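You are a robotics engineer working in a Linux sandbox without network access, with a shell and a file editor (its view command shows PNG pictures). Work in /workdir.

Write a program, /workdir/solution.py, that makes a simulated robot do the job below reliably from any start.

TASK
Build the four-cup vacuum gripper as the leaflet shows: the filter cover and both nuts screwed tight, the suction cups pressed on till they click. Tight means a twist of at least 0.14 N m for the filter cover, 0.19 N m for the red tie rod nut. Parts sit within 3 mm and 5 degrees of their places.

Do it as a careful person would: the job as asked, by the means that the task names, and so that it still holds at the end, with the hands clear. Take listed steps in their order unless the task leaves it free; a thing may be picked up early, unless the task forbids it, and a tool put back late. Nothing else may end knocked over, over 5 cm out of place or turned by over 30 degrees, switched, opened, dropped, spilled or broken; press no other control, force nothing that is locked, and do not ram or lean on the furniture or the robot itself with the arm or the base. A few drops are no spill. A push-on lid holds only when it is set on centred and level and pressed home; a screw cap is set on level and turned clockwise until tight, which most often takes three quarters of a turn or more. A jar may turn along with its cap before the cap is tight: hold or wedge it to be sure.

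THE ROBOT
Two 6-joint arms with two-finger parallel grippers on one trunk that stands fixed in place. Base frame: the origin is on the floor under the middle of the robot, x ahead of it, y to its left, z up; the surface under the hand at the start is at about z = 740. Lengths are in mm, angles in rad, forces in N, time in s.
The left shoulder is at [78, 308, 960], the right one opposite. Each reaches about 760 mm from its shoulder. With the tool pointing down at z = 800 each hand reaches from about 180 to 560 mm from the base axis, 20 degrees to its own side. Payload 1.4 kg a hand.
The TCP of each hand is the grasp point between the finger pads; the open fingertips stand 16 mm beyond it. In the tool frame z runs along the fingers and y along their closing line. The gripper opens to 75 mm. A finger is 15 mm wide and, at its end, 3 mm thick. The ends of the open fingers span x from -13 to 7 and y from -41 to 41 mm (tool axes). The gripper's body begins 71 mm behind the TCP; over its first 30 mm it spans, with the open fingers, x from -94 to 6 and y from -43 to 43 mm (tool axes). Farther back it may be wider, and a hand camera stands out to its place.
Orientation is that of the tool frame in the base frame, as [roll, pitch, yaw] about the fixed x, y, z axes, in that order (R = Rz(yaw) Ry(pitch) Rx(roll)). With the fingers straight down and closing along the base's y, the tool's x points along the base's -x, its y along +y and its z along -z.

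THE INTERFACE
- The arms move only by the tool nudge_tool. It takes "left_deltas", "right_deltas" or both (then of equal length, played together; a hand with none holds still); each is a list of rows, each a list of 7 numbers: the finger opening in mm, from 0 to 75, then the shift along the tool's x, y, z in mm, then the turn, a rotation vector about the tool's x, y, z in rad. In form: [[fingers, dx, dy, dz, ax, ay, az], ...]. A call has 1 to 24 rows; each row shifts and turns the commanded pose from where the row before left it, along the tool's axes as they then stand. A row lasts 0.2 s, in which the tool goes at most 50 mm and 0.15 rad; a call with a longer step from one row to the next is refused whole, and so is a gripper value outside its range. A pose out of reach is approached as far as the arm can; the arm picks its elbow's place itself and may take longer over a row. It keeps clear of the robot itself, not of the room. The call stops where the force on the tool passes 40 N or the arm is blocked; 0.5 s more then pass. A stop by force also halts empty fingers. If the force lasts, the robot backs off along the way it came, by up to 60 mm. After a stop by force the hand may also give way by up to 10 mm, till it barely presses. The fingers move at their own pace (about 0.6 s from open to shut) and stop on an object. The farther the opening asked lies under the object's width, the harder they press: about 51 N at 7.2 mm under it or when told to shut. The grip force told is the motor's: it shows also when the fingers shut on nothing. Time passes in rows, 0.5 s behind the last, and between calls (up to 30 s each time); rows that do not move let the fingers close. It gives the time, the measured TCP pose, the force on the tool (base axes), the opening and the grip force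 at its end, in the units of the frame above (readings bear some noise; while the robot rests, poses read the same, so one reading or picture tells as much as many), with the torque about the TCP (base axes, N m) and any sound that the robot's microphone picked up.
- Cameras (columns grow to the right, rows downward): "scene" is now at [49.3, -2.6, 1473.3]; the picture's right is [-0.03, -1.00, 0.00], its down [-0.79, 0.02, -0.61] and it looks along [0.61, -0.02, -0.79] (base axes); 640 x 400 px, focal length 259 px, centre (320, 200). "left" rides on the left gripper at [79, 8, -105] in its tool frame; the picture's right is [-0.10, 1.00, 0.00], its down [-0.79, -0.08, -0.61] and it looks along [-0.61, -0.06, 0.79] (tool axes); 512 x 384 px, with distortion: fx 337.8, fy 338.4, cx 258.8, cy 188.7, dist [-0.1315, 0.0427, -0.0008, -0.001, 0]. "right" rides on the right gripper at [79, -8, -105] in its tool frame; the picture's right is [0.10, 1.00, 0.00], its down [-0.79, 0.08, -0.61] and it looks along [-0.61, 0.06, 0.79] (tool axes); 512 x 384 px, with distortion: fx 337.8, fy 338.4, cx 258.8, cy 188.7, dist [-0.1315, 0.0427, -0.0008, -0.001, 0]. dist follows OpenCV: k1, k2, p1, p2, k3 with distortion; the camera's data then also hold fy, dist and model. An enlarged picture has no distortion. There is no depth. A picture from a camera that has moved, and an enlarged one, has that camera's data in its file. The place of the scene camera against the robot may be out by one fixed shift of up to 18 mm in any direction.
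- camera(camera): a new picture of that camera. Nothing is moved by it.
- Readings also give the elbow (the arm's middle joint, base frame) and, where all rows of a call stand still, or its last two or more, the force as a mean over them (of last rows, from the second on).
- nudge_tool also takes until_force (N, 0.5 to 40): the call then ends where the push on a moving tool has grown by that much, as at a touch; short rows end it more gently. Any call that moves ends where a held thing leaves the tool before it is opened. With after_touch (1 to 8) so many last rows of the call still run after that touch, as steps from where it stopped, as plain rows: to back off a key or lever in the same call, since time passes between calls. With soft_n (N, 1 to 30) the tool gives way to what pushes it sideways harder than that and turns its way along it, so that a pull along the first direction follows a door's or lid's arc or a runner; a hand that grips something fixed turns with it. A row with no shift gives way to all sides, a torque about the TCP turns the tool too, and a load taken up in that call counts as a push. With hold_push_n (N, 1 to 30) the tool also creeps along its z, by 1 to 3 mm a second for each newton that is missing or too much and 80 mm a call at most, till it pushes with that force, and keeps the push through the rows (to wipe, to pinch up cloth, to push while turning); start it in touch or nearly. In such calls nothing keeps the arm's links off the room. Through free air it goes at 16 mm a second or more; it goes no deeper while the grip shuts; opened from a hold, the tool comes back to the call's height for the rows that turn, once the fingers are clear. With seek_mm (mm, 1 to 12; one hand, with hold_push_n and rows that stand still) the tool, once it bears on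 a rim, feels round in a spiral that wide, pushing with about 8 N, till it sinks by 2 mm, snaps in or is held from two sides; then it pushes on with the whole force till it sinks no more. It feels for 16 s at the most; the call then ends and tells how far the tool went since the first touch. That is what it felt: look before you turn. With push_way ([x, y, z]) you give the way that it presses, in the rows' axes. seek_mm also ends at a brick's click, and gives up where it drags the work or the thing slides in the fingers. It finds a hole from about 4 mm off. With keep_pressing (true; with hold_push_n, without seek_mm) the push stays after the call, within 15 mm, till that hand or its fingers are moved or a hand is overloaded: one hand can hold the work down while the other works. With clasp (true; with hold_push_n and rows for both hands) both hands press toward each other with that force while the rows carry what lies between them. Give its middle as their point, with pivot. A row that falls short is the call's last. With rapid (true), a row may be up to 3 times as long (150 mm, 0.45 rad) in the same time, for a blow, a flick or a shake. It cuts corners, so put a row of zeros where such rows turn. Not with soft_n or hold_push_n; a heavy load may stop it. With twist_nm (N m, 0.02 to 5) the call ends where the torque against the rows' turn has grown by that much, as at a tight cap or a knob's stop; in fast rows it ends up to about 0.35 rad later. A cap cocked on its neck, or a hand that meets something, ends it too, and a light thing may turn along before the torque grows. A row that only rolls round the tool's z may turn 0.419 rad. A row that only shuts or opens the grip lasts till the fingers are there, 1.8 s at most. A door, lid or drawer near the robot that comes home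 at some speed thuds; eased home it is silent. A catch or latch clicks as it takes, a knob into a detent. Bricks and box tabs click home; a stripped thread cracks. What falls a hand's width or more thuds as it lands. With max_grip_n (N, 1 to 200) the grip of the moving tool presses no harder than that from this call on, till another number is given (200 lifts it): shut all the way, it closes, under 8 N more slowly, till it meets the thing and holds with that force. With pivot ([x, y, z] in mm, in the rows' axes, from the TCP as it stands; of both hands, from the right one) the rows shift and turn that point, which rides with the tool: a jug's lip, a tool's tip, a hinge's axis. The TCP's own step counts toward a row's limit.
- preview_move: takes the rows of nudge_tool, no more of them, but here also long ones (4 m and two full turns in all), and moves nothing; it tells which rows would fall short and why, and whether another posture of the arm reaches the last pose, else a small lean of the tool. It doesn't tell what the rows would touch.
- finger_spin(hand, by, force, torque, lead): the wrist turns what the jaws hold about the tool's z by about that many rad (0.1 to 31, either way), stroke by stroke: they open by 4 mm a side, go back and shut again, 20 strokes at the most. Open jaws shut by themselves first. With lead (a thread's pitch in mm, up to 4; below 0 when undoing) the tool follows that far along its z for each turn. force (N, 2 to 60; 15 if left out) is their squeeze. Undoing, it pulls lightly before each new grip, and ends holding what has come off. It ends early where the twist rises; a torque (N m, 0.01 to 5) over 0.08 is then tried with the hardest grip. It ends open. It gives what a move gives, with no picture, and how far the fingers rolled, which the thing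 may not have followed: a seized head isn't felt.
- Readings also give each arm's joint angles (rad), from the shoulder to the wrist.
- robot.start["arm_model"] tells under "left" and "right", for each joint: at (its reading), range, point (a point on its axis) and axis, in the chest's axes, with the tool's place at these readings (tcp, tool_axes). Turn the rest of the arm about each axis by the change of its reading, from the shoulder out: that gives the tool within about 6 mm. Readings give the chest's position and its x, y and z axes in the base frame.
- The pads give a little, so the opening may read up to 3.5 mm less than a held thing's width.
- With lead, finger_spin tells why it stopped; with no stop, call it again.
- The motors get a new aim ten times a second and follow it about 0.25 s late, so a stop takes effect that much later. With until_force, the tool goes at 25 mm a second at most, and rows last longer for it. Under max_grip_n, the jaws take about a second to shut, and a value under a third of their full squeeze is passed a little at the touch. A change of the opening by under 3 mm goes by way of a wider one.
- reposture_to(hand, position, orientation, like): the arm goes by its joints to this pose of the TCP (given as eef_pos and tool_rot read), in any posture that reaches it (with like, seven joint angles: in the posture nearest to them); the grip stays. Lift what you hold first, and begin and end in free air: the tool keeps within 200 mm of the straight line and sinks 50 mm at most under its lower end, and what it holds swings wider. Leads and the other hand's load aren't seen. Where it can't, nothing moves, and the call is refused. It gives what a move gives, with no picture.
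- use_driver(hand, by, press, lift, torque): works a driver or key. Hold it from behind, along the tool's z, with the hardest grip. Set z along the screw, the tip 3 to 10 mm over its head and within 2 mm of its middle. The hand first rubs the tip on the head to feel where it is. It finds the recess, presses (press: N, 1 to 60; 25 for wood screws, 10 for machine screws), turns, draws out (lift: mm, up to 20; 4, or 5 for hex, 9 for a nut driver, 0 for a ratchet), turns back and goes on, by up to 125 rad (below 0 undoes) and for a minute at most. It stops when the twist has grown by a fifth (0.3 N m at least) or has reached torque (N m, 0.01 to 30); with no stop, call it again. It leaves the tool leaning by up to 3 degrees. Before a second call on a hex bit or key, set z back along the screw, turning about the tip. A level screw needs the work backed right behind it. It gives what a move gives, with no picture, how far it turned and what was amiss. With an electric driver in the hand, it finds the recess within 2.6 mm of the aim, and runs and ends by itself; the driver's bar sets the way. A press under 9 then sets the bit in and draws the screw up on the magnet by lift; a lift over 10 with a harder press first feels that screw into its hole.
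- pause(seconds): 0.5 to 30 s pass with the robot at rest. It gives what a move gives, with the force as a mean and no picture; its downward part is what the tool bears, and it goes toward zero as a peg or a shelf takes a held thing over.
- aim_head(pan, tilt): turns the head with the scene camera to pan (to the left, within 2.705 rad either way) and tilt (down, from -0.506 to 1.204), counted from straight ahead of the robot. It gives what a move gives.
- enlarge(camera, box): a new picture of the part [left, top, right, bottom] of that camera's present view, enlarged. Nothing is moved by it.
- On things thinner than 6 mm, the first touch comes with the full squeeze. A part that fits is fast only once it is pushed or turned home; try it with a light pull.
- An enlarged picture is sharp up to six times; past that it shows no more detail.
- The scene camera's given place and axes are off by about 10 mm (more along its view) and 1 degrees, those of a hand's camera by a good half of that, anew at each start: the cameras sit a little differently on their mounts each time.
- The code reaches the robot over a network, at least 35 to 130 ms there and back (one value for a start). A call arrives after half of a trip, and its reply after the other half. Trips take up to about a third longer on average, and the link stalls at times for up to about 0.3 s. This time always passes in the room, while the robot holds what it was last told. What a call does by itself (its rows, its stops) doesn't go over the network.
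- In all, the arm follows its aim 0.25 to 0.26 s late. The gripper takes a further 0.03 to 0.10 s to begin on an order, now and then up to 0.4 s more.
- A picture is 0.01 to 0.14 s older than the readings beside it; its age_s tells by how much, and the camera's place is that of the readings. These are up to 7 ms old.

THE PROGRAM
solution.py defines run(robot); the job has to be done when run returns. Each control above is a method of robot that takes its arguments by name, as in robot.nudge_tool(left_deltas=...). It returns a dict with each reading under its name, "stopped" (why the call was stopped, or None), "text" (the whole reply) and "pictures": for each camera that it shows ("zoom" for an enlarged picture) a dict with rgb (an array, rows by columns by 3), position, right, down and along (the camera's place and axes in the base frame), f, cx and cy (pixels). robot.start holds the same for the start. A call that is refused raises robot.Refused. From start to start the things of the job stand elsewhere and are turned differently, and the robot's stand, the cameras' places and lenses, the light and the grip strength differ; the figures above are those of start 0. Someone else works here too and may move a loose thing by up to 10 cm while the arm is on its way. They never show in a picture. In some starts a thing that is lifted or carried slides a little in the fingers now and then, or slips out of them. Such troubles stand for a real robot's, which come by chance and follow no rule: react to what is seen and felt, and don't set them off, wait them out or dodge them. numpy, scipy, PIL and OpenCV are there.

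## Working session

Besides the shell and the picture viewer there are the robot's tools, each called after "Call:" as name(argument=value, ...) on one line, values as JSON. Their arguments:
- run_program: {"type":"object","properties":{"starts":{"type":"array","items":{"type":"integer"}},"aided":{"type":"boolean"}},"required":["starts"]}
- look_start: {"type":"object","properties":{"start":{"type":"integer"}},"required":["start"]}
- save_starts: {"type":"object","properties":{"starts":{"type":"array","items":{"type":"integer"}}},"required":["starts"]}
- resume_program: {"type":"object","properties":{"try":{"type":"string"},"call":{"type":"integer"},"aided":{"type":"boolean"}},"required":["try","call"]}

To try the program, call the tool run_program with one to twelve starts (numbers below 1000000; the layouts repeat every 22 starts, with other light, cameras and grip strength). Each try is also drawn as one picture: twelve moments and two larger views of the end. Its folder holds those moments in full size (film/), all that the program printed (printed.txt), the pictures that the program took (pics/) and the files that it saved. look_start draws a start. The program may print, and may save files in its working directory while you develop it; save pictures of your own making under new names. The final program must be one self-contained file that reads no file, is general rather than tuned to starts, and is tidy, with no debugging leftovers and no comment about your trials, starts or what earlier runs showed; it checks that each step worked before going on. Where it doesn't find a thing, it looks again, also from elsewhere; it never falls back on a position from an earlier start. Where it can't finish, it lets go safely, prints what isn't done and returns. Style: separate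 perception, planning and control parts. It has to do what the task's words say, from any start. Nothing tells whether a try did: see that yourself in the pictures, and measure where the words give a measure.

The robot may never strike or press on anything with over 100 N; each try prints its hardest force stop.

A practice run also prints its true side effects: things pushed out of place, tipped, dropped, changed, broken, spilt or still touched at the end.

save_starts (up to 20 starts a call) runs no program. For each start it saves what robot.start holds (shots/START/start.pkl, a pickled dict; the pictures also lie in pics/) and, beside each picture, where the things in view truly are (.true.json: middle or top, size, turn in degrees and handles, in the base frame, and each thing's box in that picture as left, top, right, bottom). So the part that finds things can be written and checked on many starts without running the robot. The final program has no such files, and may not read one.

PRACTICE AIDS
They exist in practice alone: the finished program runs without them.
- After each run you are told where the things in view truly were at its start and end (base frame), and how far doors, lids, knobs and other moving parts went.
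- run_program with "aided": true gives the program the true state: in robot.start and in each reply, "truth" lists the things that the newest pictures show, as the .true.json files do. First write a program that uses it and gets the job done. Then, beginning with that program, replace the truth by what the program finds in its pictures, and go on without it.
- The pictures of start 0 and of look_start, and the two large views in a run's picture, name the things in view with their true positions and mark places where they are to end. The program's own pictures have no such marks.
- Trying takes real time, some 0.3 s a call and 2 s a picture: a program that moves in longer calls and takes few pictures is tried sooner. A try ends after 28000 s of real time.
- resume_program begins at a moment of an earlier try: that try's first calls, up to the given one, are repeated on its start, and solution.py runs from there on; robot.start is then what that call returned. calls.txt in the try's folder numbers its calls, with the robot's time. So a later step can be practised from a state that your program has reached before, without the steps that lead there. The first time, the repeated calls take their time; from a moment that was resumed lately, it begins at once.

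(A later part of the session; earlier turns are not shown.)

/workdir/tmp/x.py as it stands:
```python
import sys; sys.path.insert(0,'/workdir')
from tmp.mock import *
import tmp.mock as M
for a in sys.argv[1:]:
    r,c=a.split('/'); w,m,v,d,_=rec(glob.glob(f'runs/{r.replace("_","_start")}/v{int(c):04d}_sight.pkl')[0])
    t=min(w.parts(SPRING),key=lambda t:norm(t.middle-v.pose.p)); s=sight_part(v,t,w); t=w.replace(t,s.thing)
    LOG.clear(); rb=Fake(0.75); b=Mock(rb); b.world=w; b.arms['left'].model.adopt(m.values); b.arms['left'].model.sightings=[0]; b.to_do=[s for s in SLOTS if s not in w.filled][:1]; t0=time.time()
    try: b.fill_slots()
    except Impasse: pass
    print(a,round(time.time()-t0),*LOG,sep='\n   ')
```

```bash
cd /workdir && sed -i "s/tool=campose(j)\*given.inv()\*tool0;/tool=campose(j)*given.inv()*tool0; print(f,j['position'],tool.p,given.p,tool0.p);/" tmp/x.py && ./py tmp/x.py 2>&1 | head -3; ls runs/032_start55/pics | sort -n | tail -4; cat src/b_solids.py
```

```text
import peak 96 now 97
sight peak 336 now 118
runs/032_start55/pics/1449_zoom.json [379.8, -2.6, 914.5] [380.3   17.79 914.24] [452.9 -68.6 798.6] [436.6 -62.1 809. ]
1445_zoom.json
1445_zoom.png
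1449_zoom.json
1449_zoom.png


# ======================================================================================
# Solid models: what the parts look like from a given eye point
# ======================================================================================

NOTHING, GREEN, BEIGE, METAL, MIRROR, WIRE, WHITE, HOLE, BLACK, BRASS, RED, TEAL, BLUE, PAPER = range(14)


class Shape:
    """A rigid solid made of upright cones and convex blocks, with the edges a camera can see."""

    def __init__(self):
        self.cones, self.blocks, self.rings, self.lines = [], [], [], []
        self._tables = None

    def lathe(self, profile, material, at=(0.0, 0.0), smooth=()):
        """A solid of revolution. The profile runs outward, up and inward again as (r, z) or
        (r, z, material of the stretch that ends there); corners listed in smooth show no ring."""
        for k, (a, b) in enumerate(zip(profile, profile[1:])):
            self.cones.append((*at, a[0], a[1], b[0], b[1], b[2] if len(b) > 2 else material))
        for k, corner in enumerate(profile):
            if corner[0] > 0 and k not in smooth:
                self.rings.append((*at, corner[0], corner[1]))
        return self

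    def block(self, corners, material):
        hull = ConvexHull(np.array(corners, float))
        self.blocks.append((np.unique(hull.equations.round(6), axis=0), material, hull.points[hull.vertices]))
        return self

    def prism(self, outline, z0, z1, material, sharp=True):
        self.block([(x, y, z) for x, y in outline for z in (z0, z1)], material)
        for a, b in zip(outline, outline[1:] + outline[:1]):
            self.lines += [((*a, z), (*b, z)) for z in (z0, z1)]
            if sharp:
                self.lines.append(((*a, z0), (*a, z1)))
        return self

    def box(self, length, width, z0, z1, material):
        x, y = length / 2, width / 2
        return self.prism([(-x, -y), (x, -y), (x, y), (-x, y)], z0, z1, material)

    def bore(self, x, radius, z, material=HOLE):
        """A hole in a flat top, seen as a dark disc."""
        return self.lathe([(radius, z + 0.02), (0, z + 0.02)], material, (x, 0.0))

    def join(self, other, shift):
        x, y, z = shift
        self.cones += [tuple(np.add(cone, (x, y, 0, z, 0, z, 0))) for cone in other.cones]
        self.rings += [tuple(np.add(ring, (x, y, 0, z))) for ring in other.rings]
        self.lines += [np.add(line, shift) for line in other.lines]
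        for _, material, corners in other.blocks:
            self.block(corners + shift, material)
        return self

    @property
    def tables(self):
        if self._tables is None:
            cones = np.array(self.cones, float).reshape(-1, 7)
            points = [b[2] for b in self.blocks] + [np.array(l, float) for l in self.lines]
            for sx, sy in ((1, 0), (-1, 0), (0, 1), (0, -1)):
                for r, z in ((2, 3), (4, 5)):
                    points.append(np.c_[cones[:, 0] + sx * cones[:, r], cones[:, 1] + sy * cones[:, r], cones[:, z]])
            points = np.concatenate(points)
            middle = (points.min(0) + points.max(0)) / 2
            self._tables = cones, middle, np.linalg.norm(points - middle, axis=1).max() * 1.05 + 1, points
        return self._tables

    @property
    def middle(self):
        return self.tables[1]

    @property
    def radius(self):
        return self.tables[2]

    @property
    def extremes(self):
        return self.tables[3]

    def box_corners(self):
        return np.array(list(itertools.product(*zip(self.extremes.min(0), self.extremes.max(0)))))

    def pieces(self):
        """The corners of convex pieces that together cover the solid."""
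        circle = np.array([heading(k * math.pi / 8) for k in range(16)])
        return [block[2] for block in self.blocks] + [
            np.r_[(x, y, z0) + r0 * circle, (x, y, z1) + r1 * circle] for x, y, r0, z0, r1, z1, _ in self.cones if z1 > z0]

    def cast(self, eye, rays):
        """Distance along each unit ray to the solid (inf where it misses) and the material hit."""
        cones, middle, radius, _ = self.tables
        depth, material = np.full(len(rays), np.inf), np.zeros(len(rays), int)
        ahead = rays @ (middle - eye)
        near = np.flatnonzero((norm(middle - eye) ** 2 - ahead ** 2 < radius ** 2) & (ahead > -radius))
        if not len(near):
            return depth, material
        d = rays[near]
        hits, kinds = [], []
        with np.errstate(all='ignore'):
            if len(cones):
                cx, cy, r0, z0, r1, z1, kind = cones.T
                ox, oy, dx, dy, dz = eye[0] - cx, eye[1] - cy, d[:, :1], d[:, 1:2], d[:, 2:]
                flat = np.abs(z1 - z0) < 1e-6
                slope = (r1 - r0) / np.where(flat, 1, z1 - z0)
                r_eye = r0 + slope * (eye[2] - z0)
                a = dx * dx + dy * dy - (slope * dz) ** 2
                b = ox * dx + oy * dy - r_eye * slope * dz
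                root = np.sqrt(b * b - a * (ox * ox + oy * oy - r_eye ** 2))
                best = np.full(a.shape, np.inf)
                for t in ((-b - root) / a, (-b + root) / a):
                    z = eye[2] + t * dz
                    best = np.where((t > 0) & ((z - z0) * (z - z1) <= 0) & (t < best), t, best)
                t = (z0 - eye[2]) / dz
                r = np.hypot(ox + t * dx, oy + t * dy)
                hits.append(np.where(flat, np.where((t > 0) & ((r - r0) * (r - r1) <= 0), t, np.inf), best))
                kinds += list(kind.astype(int))
            for planes, kind, _ in self.blocks:
                rate = d @ planes[:, :3].T
                t = -(planes[:, :3] @ eye + planes[:, 3]) / np.where(rate == 0, 1e-12, rate)
                enter, leave = np.where(rate < 0, t, -np.inf).max(1), np.where(rate >= 0, t, np.inf).min(1)
                hits.append(np.where((enter < leave) & (enter > 0), enter, np.inf)[:, None])
                kinds.append(kind)
        hits = np.concatenate(hits, axis=1)
        first = hits.argmin(1)
        depth[near] = hits[np.arange(len(near)), first]
        material[near] = np.where(np.isfinite(depth[near]), np.array(kinds)[first], NOTHING)
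        return depth, material

    def edges(self, eye, spacing):
        """Points about `spacing` apart on all creases and outlines, and their tangents."""
        lines = list(self.lines)
        for cx, cy, r0, z0, r1, z1, _ in self.cones:
            if z1 - z0 < 1.5:
                continue
            away = math.hypot(eye[0] - cx, eye[1] - cy)
            cosine = (r0 + (r1 - r0) / (z1 - z0) * (eye[2] - z0)) / max(away, 1e-6)
            if abs(cosine) < 1:
                for turn in (math.acos(cosine), -math.acos(cosine)):
                    c, s, _ = heading(math.atan2(eye[1] - cy, eye[0] - cx) + turn)
                    lines.append(((cx + r0 * c, cy + r0 * s, z0), (cx + r1 * c, cy + r1 * s, z1)))
        points, tangents = [], []
        if lines:
            ends = np.array(lines, float)
            span = ends[:, 1] - ends[:, 0]
            length = np.linalg.norm(span, axis=1)
            which, share = spread(length / spacing, 1)
            points.append(ends[which, 0] + share[:, None] * span[which])
            tangents.append((span / length[:, None])[which])
        if self.rings:
            rings = np.array(self.rings, float)
            which, share = spread(2 * math.pi * rings[:, 2] / spacing, 10)
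            (cx, cy, r, z), c, s = rings[which].T, np.cos(2 * math.pi * share), np.sin(2 * math.pi * share)
            points.append(np.c_[cx + r * c, cy + r * s, z])
            tangents.append(np.c_[-s, c, 0 * c])
        return np.concatenate(points), np.concatenate(tangents)


def spread(amounts, least):
    """For each curve so many evenly spread samples: the curve's index and the share along it."""
    counts = np.maximum(np.round(amounts).astype(int), least)
    which = np.repeat(np.arange(len(counts)), counts)
    return which, (np.arange(len(which)) - np.repeat(np.cumsum(counts) - counts, counts) + 0.5) / counts[which]


def cast_all(bodies, eye, rays):
    """The first hit of each ray among (shape, pose) pairs: distance, material, index of the body."""
    depth, material, owner = np.full(len(rays), np.inf), np.zeros(len(rays), int), np.full(len(rays), -1)
    for k, (shape, pose) in enumerate(bodies):
        d, m = shape.cast(pose.R.T @ (eye - pose.p), rays @ pose.R)
        nearer = d < depth
        depth[nearer], material[nearer], owner[nearer] = d[nearer], m[nearer], k
    return depth, material, owner
```

```bash
cd /workdir && free -m && wc -l src/*.py && cat src/b_solids.py
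```

```text
               total        used        free      shared  buff/cache   available
Mem:            3984         410        3010          13         838        3574
Swap:              0           0           0
   203 src/a_base.py
   176 src/b_solids.py
   197 src/c_parts.py
   224 src/d_view.py
   406 src/e_find.py
   125 src/f_calibrate.py
   198 src/g_world.py
   511 src/h_plan.py
   215 src/i_control.py
   295 src/j_job.py
   342 src/k_build.py
  2892 total


# ======================================================================================
# Solid models: what the parts look like from a given eye point
# ======================================================================================

NOTHING, GREEN, BEIGE, METAL, MIRROR, WIRE, WHITE, HOLE, BLACK, BRASS, RED, TEAL, BLUE, PAPER = range(14)


class Shape:
    """A rigid solid made of upright cones and convex blocks, with the edges a camera can see."""

    def __init__(self):
        self.cones, self.blocks, self.rings, self.lines = [], [], [], []
        self._tables = None

    def lathe(self, profile, material, at=(0.0, 0.0), smooth=()):
        """A solid of revolution. The profile runs outward, up and inward again as (r, z) or
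        (r, z, material of the stretch that ends there); corners listed in smooth show no ring."""
        for k, (a, b) in enumerate(zip(profile, profile[1:])):
            self.cones.append((*at, a[0], a[1], b[0], b[1], b[2] if len(b) > 2 else material))
        for k, corner in enumerate(profile):
            if corner[0] > 0 and k not in smooth:
                self.rings.append((*at, corner[0], corner[1]))
        return self

    def block(self, corners, material):
        hull = ConvexHull(np.array(corners, float))
        self.blocks.append((np.unique(hull.equations.round(6), axis=0), material, hull.points[hull.vertices]))
        return self

    def prism(self, outline, z0, z1, material, sharp=True):
        self.block([(x, y, z) for x, y in outline for z in (z0, z1)], material)
        for a, b in zip(outline, outline[1:] + outline[:1]):
            self.lines += [((*a, z), (*b, z)) for z in (z0, z1)]
            if sharp:
                self.lines.append(((*a, z0), (*a, z1)))
        return self

    def box(self, length, width, z0, z1, material):
        x, y = length / 2, width / 2
        return self.prism([(-x, -y), (x, -y), (x, y), (-x, y)], z0, z1, material)

    def bore(self, x, radius, z, material=HOLE):
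        """A hole in a flat top, seen as a dark disc."""
        return self.lathe([(radius, z + 0.02), (0, z + 0.02)], material, (x, 0.0))

    def join(self, other, shift):
        x, y, z = shift
        self.cones += [tuple(np.add(cone, (x, y, 0, z, 0, z, 0))) for cone in other.cones]
        self.rings += [tuple(np.add(ring, (x, y, 0, z))) for ring in other.rings]
        self.lines += [np.add(line, shift) for line in other.lines]
        for _, material, corners in other.blocks:
            self.block(corners + shift, material)
        return self

    @property
    def tables(self):
        if self._tables is None:
            cones = np.array(self.cones, float).reshape(-1, 7)
            points = [b[2] for b in self.blocks] + [np.array(l, float) for l in self.lines]
            for sx, sy in ((1, 0), (-1, 0), (0, 1), (0, -1)):
                for r, z in ((2, 3), (4, 5)):
                    points.append(np.c_[cones[:, 0] + sx * cones[:, r], cones[:, 1] + sy * cones[:, r], cones[:, z]])
            points = np.concatenate(points)
            middle = (points.min(0) + points.max(0)) / 2
            self._tables = cones, middle, np.linalg.norm(points - middle, axis=1).max() * 1.05 + 1, points
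        return self._tables

    @property
    def middle(self):
        return self.tables[1]

    @property
    def radius(self):
        return self.tables[2]

    @property
    def extremes(self):
        return self.tables[3]

    def box_corners(self):
        return np.array(list(itertools.product(*zip(self.extremes.min(0), self.extremes.max(0)))))

    def pieces(self):
        """The corners of convex pieces that together cover the solid."""
        circle = np.array([heading(k * math.pi / 8) for k in range(16)])
        return [block[2] for block in self.blocks] + [
            np.r_[(x, y, z0) + r0 * circle, (x, y, z1) + r1 * circle] for x, y, r0, z0, r1, z1, _ in self.cones if z1 > z0]

    def cast(self, eye, rays):
        """Distance along each unit ray to the solid (inf where it misses) and the material hit."""
        cones, middle, radius, _ = self.tables
        depth, material = np.full(len(rays), np.inf), np.zeros(len(rays), int)
        ahead = rays @ (middle - eye)
        near = np.flatnonzero((norm(middle - eye) ** 2 - ahead ** 2 < radius ** 2) & (ahead > -radius))
        if not len(near):
            return depth, material
        d = rays[near]
        hits, kinds = [], []
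        with np.errstate(all='ignore'):
            if len(cones):
                cx, cy, r0, z0, r1, z1, kind = cones.T
                ox, oy, dx, dy, dz = eye[0] - cx, eye[1] - cy, d[:, :1], d[:, 1:2], d[:, 2:]
                flat = np.abs(z1 - z0) < 1e-6
                slope = (r1 - r0) / np.where(flat, 1, z1 - z0)
                r_eye = r0 + slope * (eye[2] - z0)
                a = dx * dx + dy * dy - (slope * dz) ** 2
                b = ox * dx + oy * dy - r_eye * slope * dz
                root = np.sqrt(b * b - a * (ox * ox + oy * oy - r_eye ** 2))
                best = np.full(a.shape, np.inf)
                for t in ((-b - root) / a, (-b + root) / a):
                    z = eye[2] + t * dz
                    best = np.where((t > 0) & ((z - z0) * (z - z1) <= 0) & (t < best), t, best)
                t = (z0 - eye[2]) / dz
                r = np.hypot(ox + t * dx, oy + t * dy)
                hits.append(np.where(flat, np.where((t > 0) & ((r - r0) * (r - r1) <= 0), t, np.inf), best))
                kinds += list(kind.astype(int))
            for planes, kind, _ in self.blocks:
                rate = d @ planes[:, :3].T
                t = -(planes[:, :3] @ eye + planes[:, 3]) / np.where(rate == 0, 1e-12, rate)
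                enter, leave = np.where(rate < 0, t, -np.inf).max(1), np.where(rate >= 0, t, np.inf).min(1)
                hits.append(np.where((enter < leave) & (enter > 0), enter, np.inf)[:, None])
                kinds.append(kind)
        hits = np.concatenate(hits, axis=1)
        first = hits.argmin(1)
        depth[near] = hits[np.arange(len(near)), first]
        material[near] = np.where(np.isfinite(depth[near]), np.array(kinds)[first], NOTHING)
        return depth, material

    def edges(self, eye, spacing):
        """Points about `spacing` apart on all creases and outlines, and their tangents."""
        lines = list(self.lines)
        for cx, cy, r0, z0, r1, z1, _ in self.cones:
            if z1 - z0 < 1.5:
                continue
            away = math.hypot(eye[0] - cx, eye[1] - cy)
            cosine = (r0 + (r1 - r0) / (z1 - z0) * (eye[2] - z0)) / max(away, 1e-6)
            if abs(cosine) < 1:
                for turn in (math.acos(cosine), -math.acos(cosine)):
                    c, s, _ = heading(math.atan2(eye[1] - cy, eye[0] - cx) + turn)
                    lines.append(((cx + r0 * c, cy + r0 * s, z0), (cx + r1 * c, cy + r1 * s, z1)))
        points, tangents = [], []
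        if lines:
            ends = np.array(lines, float)
            span = ends[:, 1] - ends[:, 0]
            length = np.linalg.norm(span, axis=1)
            which, share = spread(length / spacing, 1)
            points.append(ends[which, 0] + share[:, None] * span[which])
            tangents.append((span / length[:, None])[which])
        if self.rings:
            rings = np.array(self.rings, float)
            which, share = spread(2 * math.pi * rings[:, 2] / spacing, 10)
            (cx, cy, r, z), c, s = rings[which].T, np.cos(2 * math.pi * share), np.sin(2 * math.pi * share)
            points.append(np.c_[cx + r * c, cy + r * s, z])
            tangents.append(np.c_[-s, c, 0 * c])
        return np.concatenate(points), np.concatenate(tangents)


def spread(amounts, least):
    """For each curve so many evenly spread samples: the curve's index and the share along it."""
    counts = np.maximum(np.round(amounts).astype(int), least)
    which = np.repeat(np.arange(len(counts)), counts)
    return which, (np.arange(len(which)) - np.repeat(np.cumsum(counts) - counts, counts) + 0.5) / counts[which]


def cast_all(bodies, eye, rays):
    """The first hit of each ray among (shape, pose) pairs: distance, material, index of the body."""
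    depth, material, owner = np.full(len(rays), np.inf), np.zeros(len(rays), int), np.full(len(rays), -1)
    for k, (shape, pose) in enumerate(bodies):
        d, m = shape.cast(pose.R.T @ (eye - pose.p), rays @ pose.R)
        nearer = d < depth
        depth[nearer], material[nearer], owner[nearer] = d[nearer], m[nearer], k
    return depth, material, owner
```

```bash
cd /workdir && cat src/c_parts.py src/d_view.py
```

```text
# ======================================================================================
# The kit: its parts, its two boards, the places of the leaflet, and the robot's own shape
# ======================================================================================

TABLE_Z = 740.0
ROD_X, ROD_TOP, STATIONS = 80.0, 112.0, (-40.0, 40.0, -120.0, 120.0)
BOARD_SIZE, BOARD_TOP = vec(280, 240), 8.0
GROUNDS = (TABLE_Z, TABLE_Z + BOARD_TOP)


class Kind:
    """A sort of thing; a round one has its foot at the origin and its axis along z.

    grip         (z, width) of the place where it is held from its top; side_grip, low_grip: from its side, from its foot
    grip_play    how far above that place the fingers may hold it
    free_fall    how far above its seat it may be let go
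    waist        (z, height above the ground, tilt) of the point that it rests about when it lies on its side
    steadiness   how far it may be tilted and still settle upright
    torque       the twist from which on it counts as tight, if it has a thread
    squeeze      the force that it is held with
    weight       in N, where it bends the arm
    clearness    the share of its edges that agree at the least when it is rightly seen between the fingers
    """

    def __init__(self, name, shape, material, grip=None, waist=None, reversible=False, low_grip=None, side_grip=None,
                 grip_play=3.5, free_fall=3.5, steadiness=12, torque=0.0, squeeze=20.0, weight=0.0, clearness=0.55):
        self.name, self.shape, self.material, self.waist, self.reversible = name, shape, material, waist, reversible
        self.grip, self.side_grip, self.low_grip = grip, side_grip or grip, low_grip or side_grip or grip
        self.grip_play, self.free_fall = grip_play, free_fall
        self.steadiness, self.topple_cost, self.torque = steadiness * RAD, 0.5 * (steadiness < 5), torque
        self.squeeze, self.weight, self.clearness = squeeze, weight, clearness
        self.height = float(shape.extremes[:, 2].max())

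    @property
    def round(self):
        return self.waist is not None

    def grip_place(self, slant):
        """Where it is held by fingers at this angle to its axis."""
        return self.grip if abs(slant) < 57 * RAD else self.side_grip if abs(slant) < 117 * RAD else self.low_grip

    def upright(self, spot, yaw=0.0):
        return Pose(rot_z(yaw), spot)

    def inverted(self, spot):
        return Pose(rot_y(math.pi), spot + self.height * UP)

    def lying(self, spot, yaw):
        z, height, tilt = self.waist
        R = rot_z(yaw) @ rot_y(tilt * RAD)
        return Pose(R, spot + height * UP - z * R[:, 2])


def flange_shape():
    plate = [(88 + 12 * math.cos(a), 13 + 12 * math.sin(a)) for a in np.linspace(0, 90, 5) * RAD]
    quarter = plate + [(52 * math.cos(a), 52 * math.sin(a)) for a in np.linspace(28.7, 90, 9) * RAD]
    half = quarter + [(-x, y) for x, y in quarter[-2::-1]]
    rim = half + [(-x, -y) for x, y in half]
    shape = Shape().block([(sx * x, sy * y, z) for x, y in plate for sx in (1, -1) for sy in (1, -1) for z in (0, 12)], METAL)
    shape.lathe([(52, 0), (52, 12), (0, 12)], METAL, smooth=(0, 1)).box(72, 38, 12, 28, BLUE)
    shape.lines += [((*a, z), (*b, z)) for a, b in zip(rim, rim[1:] + rim[:1]) for z in (0, 12)]
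    shape.lathe([(11.8, 28), (11.8, 34), (10.2, 34), (9, 32.7), (9, 28.1, HOLE), (0, 28.1, HOLE)], BRASS, smooth=(2, 4))
    for x in (-ROD_X, ROD_X):
        shape.lathe([(4, 12), (4, 101), (4.3, 101), (4.3, 110.5), (3, ROD_TOP), (0, ROD_TOP)], MIRROR, (x, 0), smooth=(1, 2, 3))
    for at in itertools.product((-25, 25), (-35, 35)):
        shape.lathe([(3.5, 12), (2.1, 14), (0, 14)], HOLE, at, smooth=(1,))
    return shape


def carrier_shape():
    shape = Shape().box(270, 32, 0, 10, BLACK)
    for x in (-ROD_X, ROD_X):
        shape.lathe([(11, 10), (11, 36), (4.6, 36), (0, 36)], BLACK, (x, 0))
    for x in STATIONS:
        shape.lathe([(6.45, 10), (6.45, 17.5), (5.6, 17.5), (4.35, 16.1), (0, 16, HOLE)], BRASS, (x, 0), smooth=(2,))
    return shape


def keeper_shape():
    shape = Shape().box(270, 28, 0, 8, METAL)
    for x in (-ROD_X, ROD_X) + STATIONS:
        shape.bore(x, 6.8 if x in STATIONS else 4.7, 8)
    return shape


def board_shape(material, pegs, sockets=()):
    shape = Shape().box(*BOARD_SIZE, 0, BOARD_TOP, material)
    for x, y, radius, top in pegs:
        shape.lathe([(radius, BOARD_TOP), (radius, top), (0, top)], METAL, (x, y))
    for at in sockets:
        shape.lathe([(9.5, BOARD_TOP), (9.5, 26), (4.5, 26), (0, 26, HOLE)], METAL, at)
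    return shape


def leaflet_shape():
    sheet = Pose(rot_y(25 * RAD))([(0, -212, 1), (0, 212, 1), (0, 212, 305), (0, -212, 305)])
    shape = Shape().block(np.r_[sheet, sheet + (3, 0, -1)], PAPER)
    shape.lines += [(sheet[k - 1], sheet[k]) for k in range(4)]
    return shape


PEG_ROWS = (-87, -29, 29, 87)
BOARDS = [Kind('green board', board_shape(GREEN, [(100, -80, 3.3, 22), (40, -80, 3.3, 22), (-20, -80, 3.3, 18)]), GREEN),
          Kind('beige board', board_shape(BEIGE, [(35, y, 6, 13) for y in PEG_ROWS] + [(-30, y, 3, 14) for y in PEG_ROWS]
                                          + [(-92, y, 3.3, 18) for y in (-40, 40)], [(100, y) for y in PEG_ROWS]), BEIGE)]
LEAFLET = Kind('leaflet', leaflet_shape(), PAPER)
FLANGE = Kind('flange', flange_shape(), BLUE, (23, 38), steadiness=3, squeeze=60.0, weight=6.9, clearness=0.5)
FLANGE_NECK = (35, 23.6)
CARRIER = Kind('carrier bar', carrier_shape(), BLACK, (7, 32), grip_play=4, free_fall=5, steadiness=3, squeeze=60.0, weight=1.3)
KEEPER = Kind('keeper bar', keeper_shape(), METAL, (7, 28), grip_play=4, free_fall=5, steadiness=3, squeeze=60.0, weight=0.8)
FILTER = Kind('filter element', Shape().lathe(
    [(0, 0, HOLE), (4, 0, HOLE), (7.7, 0), (7.7, 2), (8.35, 2), (8.35, 24), (7.7, 24), (7.7, 26), (4, 26), (0, 26, HOLE)],
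    WHITE, smooth=(3, 4, 5, 6)), WHITE, (22, 16.2), (13, 8.2, 90), reversible=True)
COVER = Kind('filter cover', Shape().lathe(
    [(0, 0), (12.4, 0, HOLE), (15.5, 0), (15.5, 3), (15.9, 3), (15.9, 18.5), (15.5, 18.5), (15.3, 21), (13.5, 23.5), (0, 23.5)],
    BRASS, smooth=(3, 4, 5, 6, 7)), BRASS, (15, 31.5), (11, 15.8, 90), torque=0.14)
SPACER = Kind('spacer', Shape().lathe(
    [(0, 0), (4.5, 0, HOLE), (10.9, 0), (10.9, 44, MIRROR), (5.75, 44), (4.5, 42.9), (0, 42.9, HOLE)],
    METAL), METAL, (36, 21.6), (22, 10.9, 90), reversible=True, free_fall=20, steadiness=6, clearness=0.43)
SPRING = Kind('spring', Shape().lathe(
    [(6.95, 1), (8.7, 1), (8.7, 19), (6.95, 19), (6.95, 1)], WIRE, smooth=(0, 4)), WIRE, (13, 17.4), (10, 8.7, 90),
    reversible=True, squeeze=45.0, clearness=0.3)
PLUNGER = Kind('plunger', Shape().lathe(
    [(0, 0), (4, 0, MIRROR), (4, 32.2, MIRROR), (10, 32.2), (10, 37.3), (6, 37.3), (6, 50.9), (4.65, 52.4),
     (3.5, 52.4), (3.5, 59.2), (2.3, 60.5), (0, 60.5)], BRASS), BRASS, (34.7, 20), (34.5, 10.2, 85), steadiness=3, squeeze=45.0)
NUT = Kind('nut', Shape().lathe(
    [(0, 0), (4.3, 0, HOLE), (9, 0), (9, 3), (7.5, 3), (7.5, 18.7), (12.8, 18.7), (12.8, 30.2), (12, 31), (0, 31)],
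    RED, smooth=(7,)), RED, (25, 25.2), (19, 12.7, 85), low_grip=(3, 18), torque=0.19, clearness=0.43)
CUP = Kind('suction cup', Shape().lathe(
    [(0, 0), (3.7, 0, HOLE), (9, 0), (9, 10.2), (8, 11.2), (13.5, 15), (8.1, 18), (16, 23.9), (15.7, 25), (0, 23)],
    TEAL, smooth=(4, 6)), TEAL, (21, 32), (15, 12.9, 72), low_grip=(13.5, 27), clearness=0.5)


class Slot:
    """The place of one part in the frame of the flange, and the height from which on it is a close fit.
    A part that has slid down a rod or snapped on is captive: it cannot fall off. A plunger rests on a spring,
    which stands higher than its mouth by `rim`; without the spring it sinks by as much."""

    def __init__(self, kind, x, z, mouth, spring=None):
        self.kind, self.at, self.depth, self.captive = kind, vec(x, 0, z), mouth - z, mouth >= ROD_TOP
        self.spring, self.rim = spring, spring.at[2] + SPRING.height - mouth if spring else 0.0


SPRING_SLOTS = [Slot(SPRING, x, 66, 73.5) for x in STATIONS]
SLOTS = ([Slot(FILTER, 0, 20, 34), Slot(COVER, 0, 28, 34)]
         + [Slot(SPACER, x, 12, ROD_TOP) for x in (-ROD_X, ROD_X)] + [Slot(CARRIER, 0, 56, ROD_TOP)]
         + SPRING_SLOTS + [Slot(PLUNGER, spring.at[0], 53.3, 73.5, spring) for spring in SPRING_SLOTS]
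         + [Slot(KEEPER, 0, 92, ROD_TOP)] + [Slot(NUT, x, 100, ROD_TOP) for x in (-ROD_X, ROD_X)]
         + [Slot(CUP, x, 105.7, 113.8) for x in STATIONS])

PAD, FINGERTIP, FINGERTIP_HALF = vec(-1, 0, 9.5), vec(-0.35, 0, 16), vec(6.35, 2.8, 0)

# Sections through a finger, in the tool frame: z, near x, far x, thickness, and how far the inner
# face falls back at the near and at the far edge.
FINGER = [(16, 6, -6.7, 2.8, 0, 0), (-11, 6.1, -28.9, 7.6, 0, 0.7), (-44.5, 6.3, -60.6, 21.7, 2, 3.2),
          (-52, 7, -96, 27, 2.5, 4), (-72, 7, -96, 27, 2.5, 4)]


def trunk_shape():
    """The plate that the arms stand on, and their shoulders, a little larger than they are."""
    shape = Shape().block(list(itertools.product((-75, 175), (-415, 415), (860, 885))), BLACK)
    for hand in SIDE:
        shape.lathe([(70, 885), (70, 1020), (0, 1020)], BLACK, shoulder(hand)[:2])
    return shape


def nominal_mount(hand):
    s = SIDE[hand]
    axes = np.array([[-0.097 * s, 0.995, 0], [-0.787, -0.077 * s, -0.612], [-0.609, -0.06 * s, 0.791]])
    return Pose(Rotation.from_matrix(axes.T).as_matrix(), (79, 8 * s, -105))


def finger_sections(opening, side, margin=0.0):
    return [[(x, side * (opening / 2 + y), z + margin)
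             for x, y in ((near + margin, inner - margin), (near + margin, thick + margin),
                          (far - margin, thick + margin), (far - margin, back - margin))]
            for z, near, far, thick, inner, back in FINGER]


def finger_shape(opening, sections=3, margin=0.0):
    """Both fingers in the tool frame, with those of their edges that stand out in the hand's picture."""
    shape = Shape()
    for side in (-1, 1):
        corners = finger_sections(opening, side, margin)[:sections]
        for a, b in zip(corners, corners[1:]):
            shape.block(a + b, BLACK)
            shape.lines += [(a[1], b[1]), (a[3], b[3])]
        shape.lines += [(corners[0][0], corners[0][1]), (corners[0][0], corners[0][3])]
    return shape


def hand_shape(opening, margin):
    """All of the hand that hides things from its camera."""
    rack = list(itertools.product((-96, 7 + margin), (-70, 70), (-59 + margin, -90)))
    return finger_shape(opening, len(FINGER), margin).block(rack, BLACK)


# ======================================================================================
# Perception: pictures, and fitting solid models to their edges
# ======================================================================================

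OUTLINE_STEP = 4.0


class View:
    """An undistorted picture, the pose of its camera and whatever else hides things in it."""

    def __init__(self, picture, pose, balance=(1, 1, 1), screens=()):
        self.picture, self.balance = picture, balance
        self.rgb = np.asarray(picture['rgb'], np.float32) * np.asarray(balance, np.float32)
        self.glare = picture.get('glare', np.max(picture['rgb'], axis=-1) > 252)
        self.f = float(picture['f'])
        self.centre = vec(picture['cx'] - 0.5, picture['cy'] - 0.5)
        self.size = vec(self.rgb.shape[1], self.rgb.shape[0])
        self.pose = pose
        self.screens = list(screens)
        self.smooth = cv2.GaussianBlur(self.rgb, (0, 0), 0.7)

    def reduced(self, factor):
        """The same view with so many times fewer pixels each way."""
        if factor == 1:
            return self
        width, height = (self.size // factor).astype(int)

        def shrink(image):
            image = np.asarray(image, np.float32)[:height * factor, :width * factor]
            return cv2.resize(image, (width, height), interpolation=cv2.INTER_AREA)

        picture = {key: self.picture[key] / factor for key in ('f', 'cx', 'cy')}
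        picture.update(rgb=shrink(self.picture['rgb']), glare=shrink(self.glare) > 0.6)
        return View(picture, self.pose, self.balance, self.screens)

    def project(self, points):
        local = (np.asarray(points, float) - self.pose.p) @ self.pose.R
        return local[..., :2] / np.maximum(local[..., 2:], 1.0) * self.f + self.centre

    def rays(self, pixels):
        flat = (np.asarray(pixels, float) - self.centre) / self.f
        rays = np.concatenate([flat, np.ones(flat.shape[:-1] + (1,))], axis=-1) @ self.pose.R.T
        return rays / np.linalg.norm(rays, axis=-1, keepdims=True)

    def on_level(self, pixels, z):
        rays = self.rays(pixels)
        return self.pose.p + rays * ((z - self.pose.p[2]) / np.minimum(rays[..., 2:], -0.02))

    def scale(self, point):
        """Pixels per mm at a point."""
        return self.f / max(float((point - self.pose.p) @ self.pose.axis), 30.0)

    def holds(self, pixels, margin=0.0):
        return np.all((pixels >= margin) & (pixels <= self.size - 1 - margin), axis=-1)

    def sample(self, image, pixels):
        pixels = pixels.astype(np.float32)
        return cv2.remap(image, pixels[..., 0], pixels[..., 1], cv2.INTER_LINEAR, borderMode=cv2.BORDER_REPLICATE)

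    def occluders(self):
        """The screens are fixed to the camera; here they are in the base frame."""
        return [(shape, self.pose * pose) for shape, pose in self.screens]


def stitch(pictures):
    """One picture from overlapping enlargements of a camera at rest, with their brightness evened out."""
    first = pictures[0]
    corners = np.round([(first['cx'] - p['cx'], first['cy'] - p['cy']) for p in pictures]).astype(int)
    low = corners.min(0)
    height, width = first['rgb'].shape[:2]
    size = corners.max(0) - low + (width, height)
    canvas, glare = np.zeros((size[1], size[0], 3), np.float32), np.zeros(size[::-1], bool)
    for picture, (u, v) in zip(pictures, corners - low):
        tile, place = picture['rgb'].astype(np.float32), np.s_[v:v + height, u:u + width]
        shared = (canvas[place][..., 1] > 30) & (tile[..., 1] > 30) & (tile.max(-1) < 250) & ~glare[place]
        glare[place] = tile.max(-1) > 252
        if shared.sum() > 500:
            tile *= np.median(canvas[place][shared][:, 1] / tile[shared][:, 1])
        canvas[place] = tile
    return dict(rgb=canvas, glare=glare, f=first['f'], cx=first['cx'] - low[0], cy=first['cy'] - low[1])


def merge(first, second, limbs):
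    """One picture from two that differ in where an arm stands, given as a line of pixels in each:
    every pixel comes from the picture in which the arm is farther from it."""
    blank = np.ones(first['glare'].shape, np.uint8)
    gaps = [cv2.distanceTransform(cv2.polylines(blank.copy(), [limb.astype(np.int32)], False, 0), cv2.DIST_L2, 3) for limb in limbs]
    gain, later = np.median((first['rgb'][..., 1] + 1) / (second['rgb'][..., 1] + 1)), gaps[1] > gaps[0]
    return dict(first, rgb=np.where(later[..., None], gain * second['rgb'], first['rgb']), glare=np.where(later, second['glare'], first['glare']))


def table_balance(view, ground):
    """The gains that make the table grey, from points most of which lie bare on it."""
    pixels = view.project(ground)
    u, v = pixels[view.holds(pixels, 2)].astype(int).T
    rgb = view.smooth[v, u] / view.balance
    usable = ~view.glare[v, u] & (rgb[:, 1] > 0.6 * np.percentile(rgb[:, 1], 75))
    ratios = np.log((rgb[usable] + 1) / (rgb[usable, 1:2] + 1))
    crowd = (np.linalg.norm(ratios[:, None] - ratios[None, ::5], axis=-1) < 0.025).sum(1)
    return np.exp(-np.median(ratios[np.linalg.norm(ratios - ratios[crowd.argmax()], axis=1) < 0.04], axis=0))


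class Outline:
    """Samples of the edges of some bodies that are visible in a view."""

    def __init__(self, view, bodies, others=(), step=OUTLINE_STEP, margin=3):
        eye = view.pose.p
        points, tangents, owner, index = [], [], [], []
        for k, (shape, pose) in enumerate(bodies):
            spacing = 2.0 ** (round(2 * math.log2(step / view.scale(pose(shape.middle)))) / 2)
            p, t = shape.edges(pose.R.T @ (eye - pose.p), spacing)
            points.append(pose(p))
            tangents.append(t @ pose.R.T)
            owner.append(np.full(len(p), k))
            index.append(np.arange(len(p)))
        points, tangents, owner, index = (np.concatenate(a) for a in (points, tangents, owner, index))
        pixels = view.project(points)
        along = view.project(points + 0.1 * tangents) - pixels
        length = np.linalg.norm(along, axis=1)
        depth = (points - eye) @ view.pose.axis
        keep = np.flatnonzero(view.holds(pixels, margin) & (depth > 30) & (length * depth > 0.025 * view.f))
        points, pixels, owner, index = points[keep], pixels[keep], owner[keep], index[keep]
        normals = along[keep][:, ::-1] * (1, -1) / length[keep, None]
        distance = np.linalg.norm(points - eye, axis=1)
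        reach = np.clip(0.25 * view.f / distance, 0.6, 1.5)[:, None]
        everything = list(bodies) + list(others)
        sides = [cast_all(everything, eye, view.rays(pixels + s * reach * normals)) for s in (-1, 1)]
        slack = 0.8 + 2.5 * reach[:, 0] * distance / view.f
        seen = np.maximum(sides[0][0], sides[1][0]) > distance - slack
        for s in (-1, 1):
            hidden = cast_all(view.occluders(), eye, view.rays(pixels + s * 2.5 * normals))[0]
            seen &= hidden > distance
        self.points, self.pixels, self.normals = points[seen], pixels[seen], normals[seen]
        self.owner, self.index = owner[seen], index[seen]
        self.sides = np.c_[sides[0][1], sides[1][1]][seen]

    def __len__(self):
        return len(self.points)


def edge_contrast(before, after):
    """How much two colours differ, with changes of hue counted more than changes of brightness."""
    change = (after - before) / ((after + before).mean(-1, keepdims=True) / 2 + 20)
    grey = change.mean(-1, keepdims=True)
    hue = after / (after.mean(-1, keepdims=True) + 20) - before / (before.mean(-1, keepdims=True) + 20)
    hue -= hue.mean(-1, keepdims=True)
    return np.sqrt(grey[..., 0] ** 2 + 1.5 * (hue ** 2).sum(-1))


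def find_edges(view, outline, reach):
    """For each sample the offset along its normal to the likeliest edge, and that edge's weight."""
    steps = np.arange(-math.ceil(reach) - 3, math.ceil(reach) + 3.1, 0.5)
    pixels = outline.pixels[:, None] + steps[None, :, None] * outline.normals[:, None]
    sideways = 1.3 * outline.normals[:, None, ::-1] * (1, -1)
    colours = sum(view.sample(view.smooth, pixels + s * sideways) for s in (-1, 0, 1)) / 3
    slope = np.linalg.norm(colours[:, 4:] - colours[:, :-4], axis=2)[:, 1:-1]
    contrast = edge_contrast(colours[:, :-6], colours[:, 6:])
    steps = steps[3:-3]
    strength = contrast / (contrast + 0.12)
    peak = (slope[:, 1:-1] >= slope[:, :-2]) & (slope[:, 1:-1] > slope[:, 2:])
    score = peak * (strength * np.exp(-0.5 * (steps / (0.7 * reach)) ** 2))[:, 1:-1]
    best = score.argmax(1) + 1
    row = np.arange(len(best))
    a, b, c = slope[row, best - 1], slope[row, best], slope[row, best + 1]
    offset = steps[best] + 0.5 * np.clip(0.5 * (a - c) / np.minimum(a - 2 * b + c, -1e-6), -0.5, 0.5)
    weight = np.clip((strength[row, best] - 0.2) / 0.4, 0, 1) * (score.max(1) > 0)
    return offset, weight


def edge_jacobian(view, outline, pivot):
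    """How the samples move along their normals as the bodies shift, and turn about the pivot."""
    local = (outline.points - view.pose.p) @ view.pose.R
    n = outline.normals
    gradient = np.c_[n, -(n * local[:, :2]).sum(1) / local[:, 2]] * (view.f / local[:, 2:]) @ view.pose.R.T
    return np.c_[gradient, np.cross(outline.points - pivot, gradient)]


class Fit:
    """The result of a fit: the motion that was found, how sure it is and how well the edges agree."""

    def __init__(self, motion, information, support, count):
        self.motion, self.information, self.support, self.count = motion, information, support, count


def pose_prior(shift, turn, axes=np.eye(3)):
    """The information matrix for standard deviations along and about the given axes."""
    prior = np.zeros((6, 6))
    prior[:3, :3] = axes @ np.diag(np.ones(3) / np.square(shift)) @ axes.T
    prior[3:, 3:] = axes @ np.diag(np.ones(3) / np.square(turn)) @ axes.T
    return prior


def solve_edges(rows, reach, prior, so_far):
    """One robust step toward the edges found, from (Jacobian, offset, weight) of each view: the step,
    its information and the share of the edges that agree with it."""
    J, offset, weight = (np.concatenate(a) for a in zip(*rows))
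    step = np.zeros(len(prior))
    for width in (0.6 * reach, 0.4 * reach, 0.3 * reach):
        w = weight / (1 + ((offset - J @ step) / width) ** 2) ** 2 / (0.5 * reach) ** 2 * min(1.0, 150 / len(J))
        information = (J * w[:, None]).T @ J
        step = np.linalg.solve(information + prior, J.T @ (w * offset) - prior @ so_far)
    return step, information, float(np.mean(weight * np.exp(-0.5 * (offset - J @ step) ** 2)))


def fit_edges(views, bodies, others=(), reaches=(6, 4, 3, 2, 2), prior=None, pivot=None):
    """Moves the bodies as one till their edges lie on those of the views. prior is the information
    matrix of the motion (shift, and turn about the pivot) around no motion at all."""
    pivot = bodies[0][1](bodies[0][0].middle) if pivot is None else pivot
    prior = pose_prior(30, 0.3) if prior is None else prior
    start = now = Pose(None, pivot)
    information, support, rows = np.zeros((6, 6)), 0.0, []
    for reach in reaches:
        motion, factor = now * start.inv(), 2 ** max(0, math.ceil(math.log2(reach / 8)))
        moved = [(shape, motion * pose) for shape, pose in bodies]
        outlines = [(view, Outline(view, moved, others)) for view in (view.reduced(factor) for view in views)]
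        rows = [(edge_jacobian(view, outline, now.p), *find_edges(view, outline, reach / factor))
                for view, outline in outlines if len(outline)]
        if not rows:
            return Fit(motion, information, 0.0, 0)
        step, information, support = solve_edges(rows, reach / factor, prior, start.twist_to(now))
        now = now.nudged(step)
    return Fit(now * start.inv(), information, support, sum(len(row[1]) for row in rows))
```

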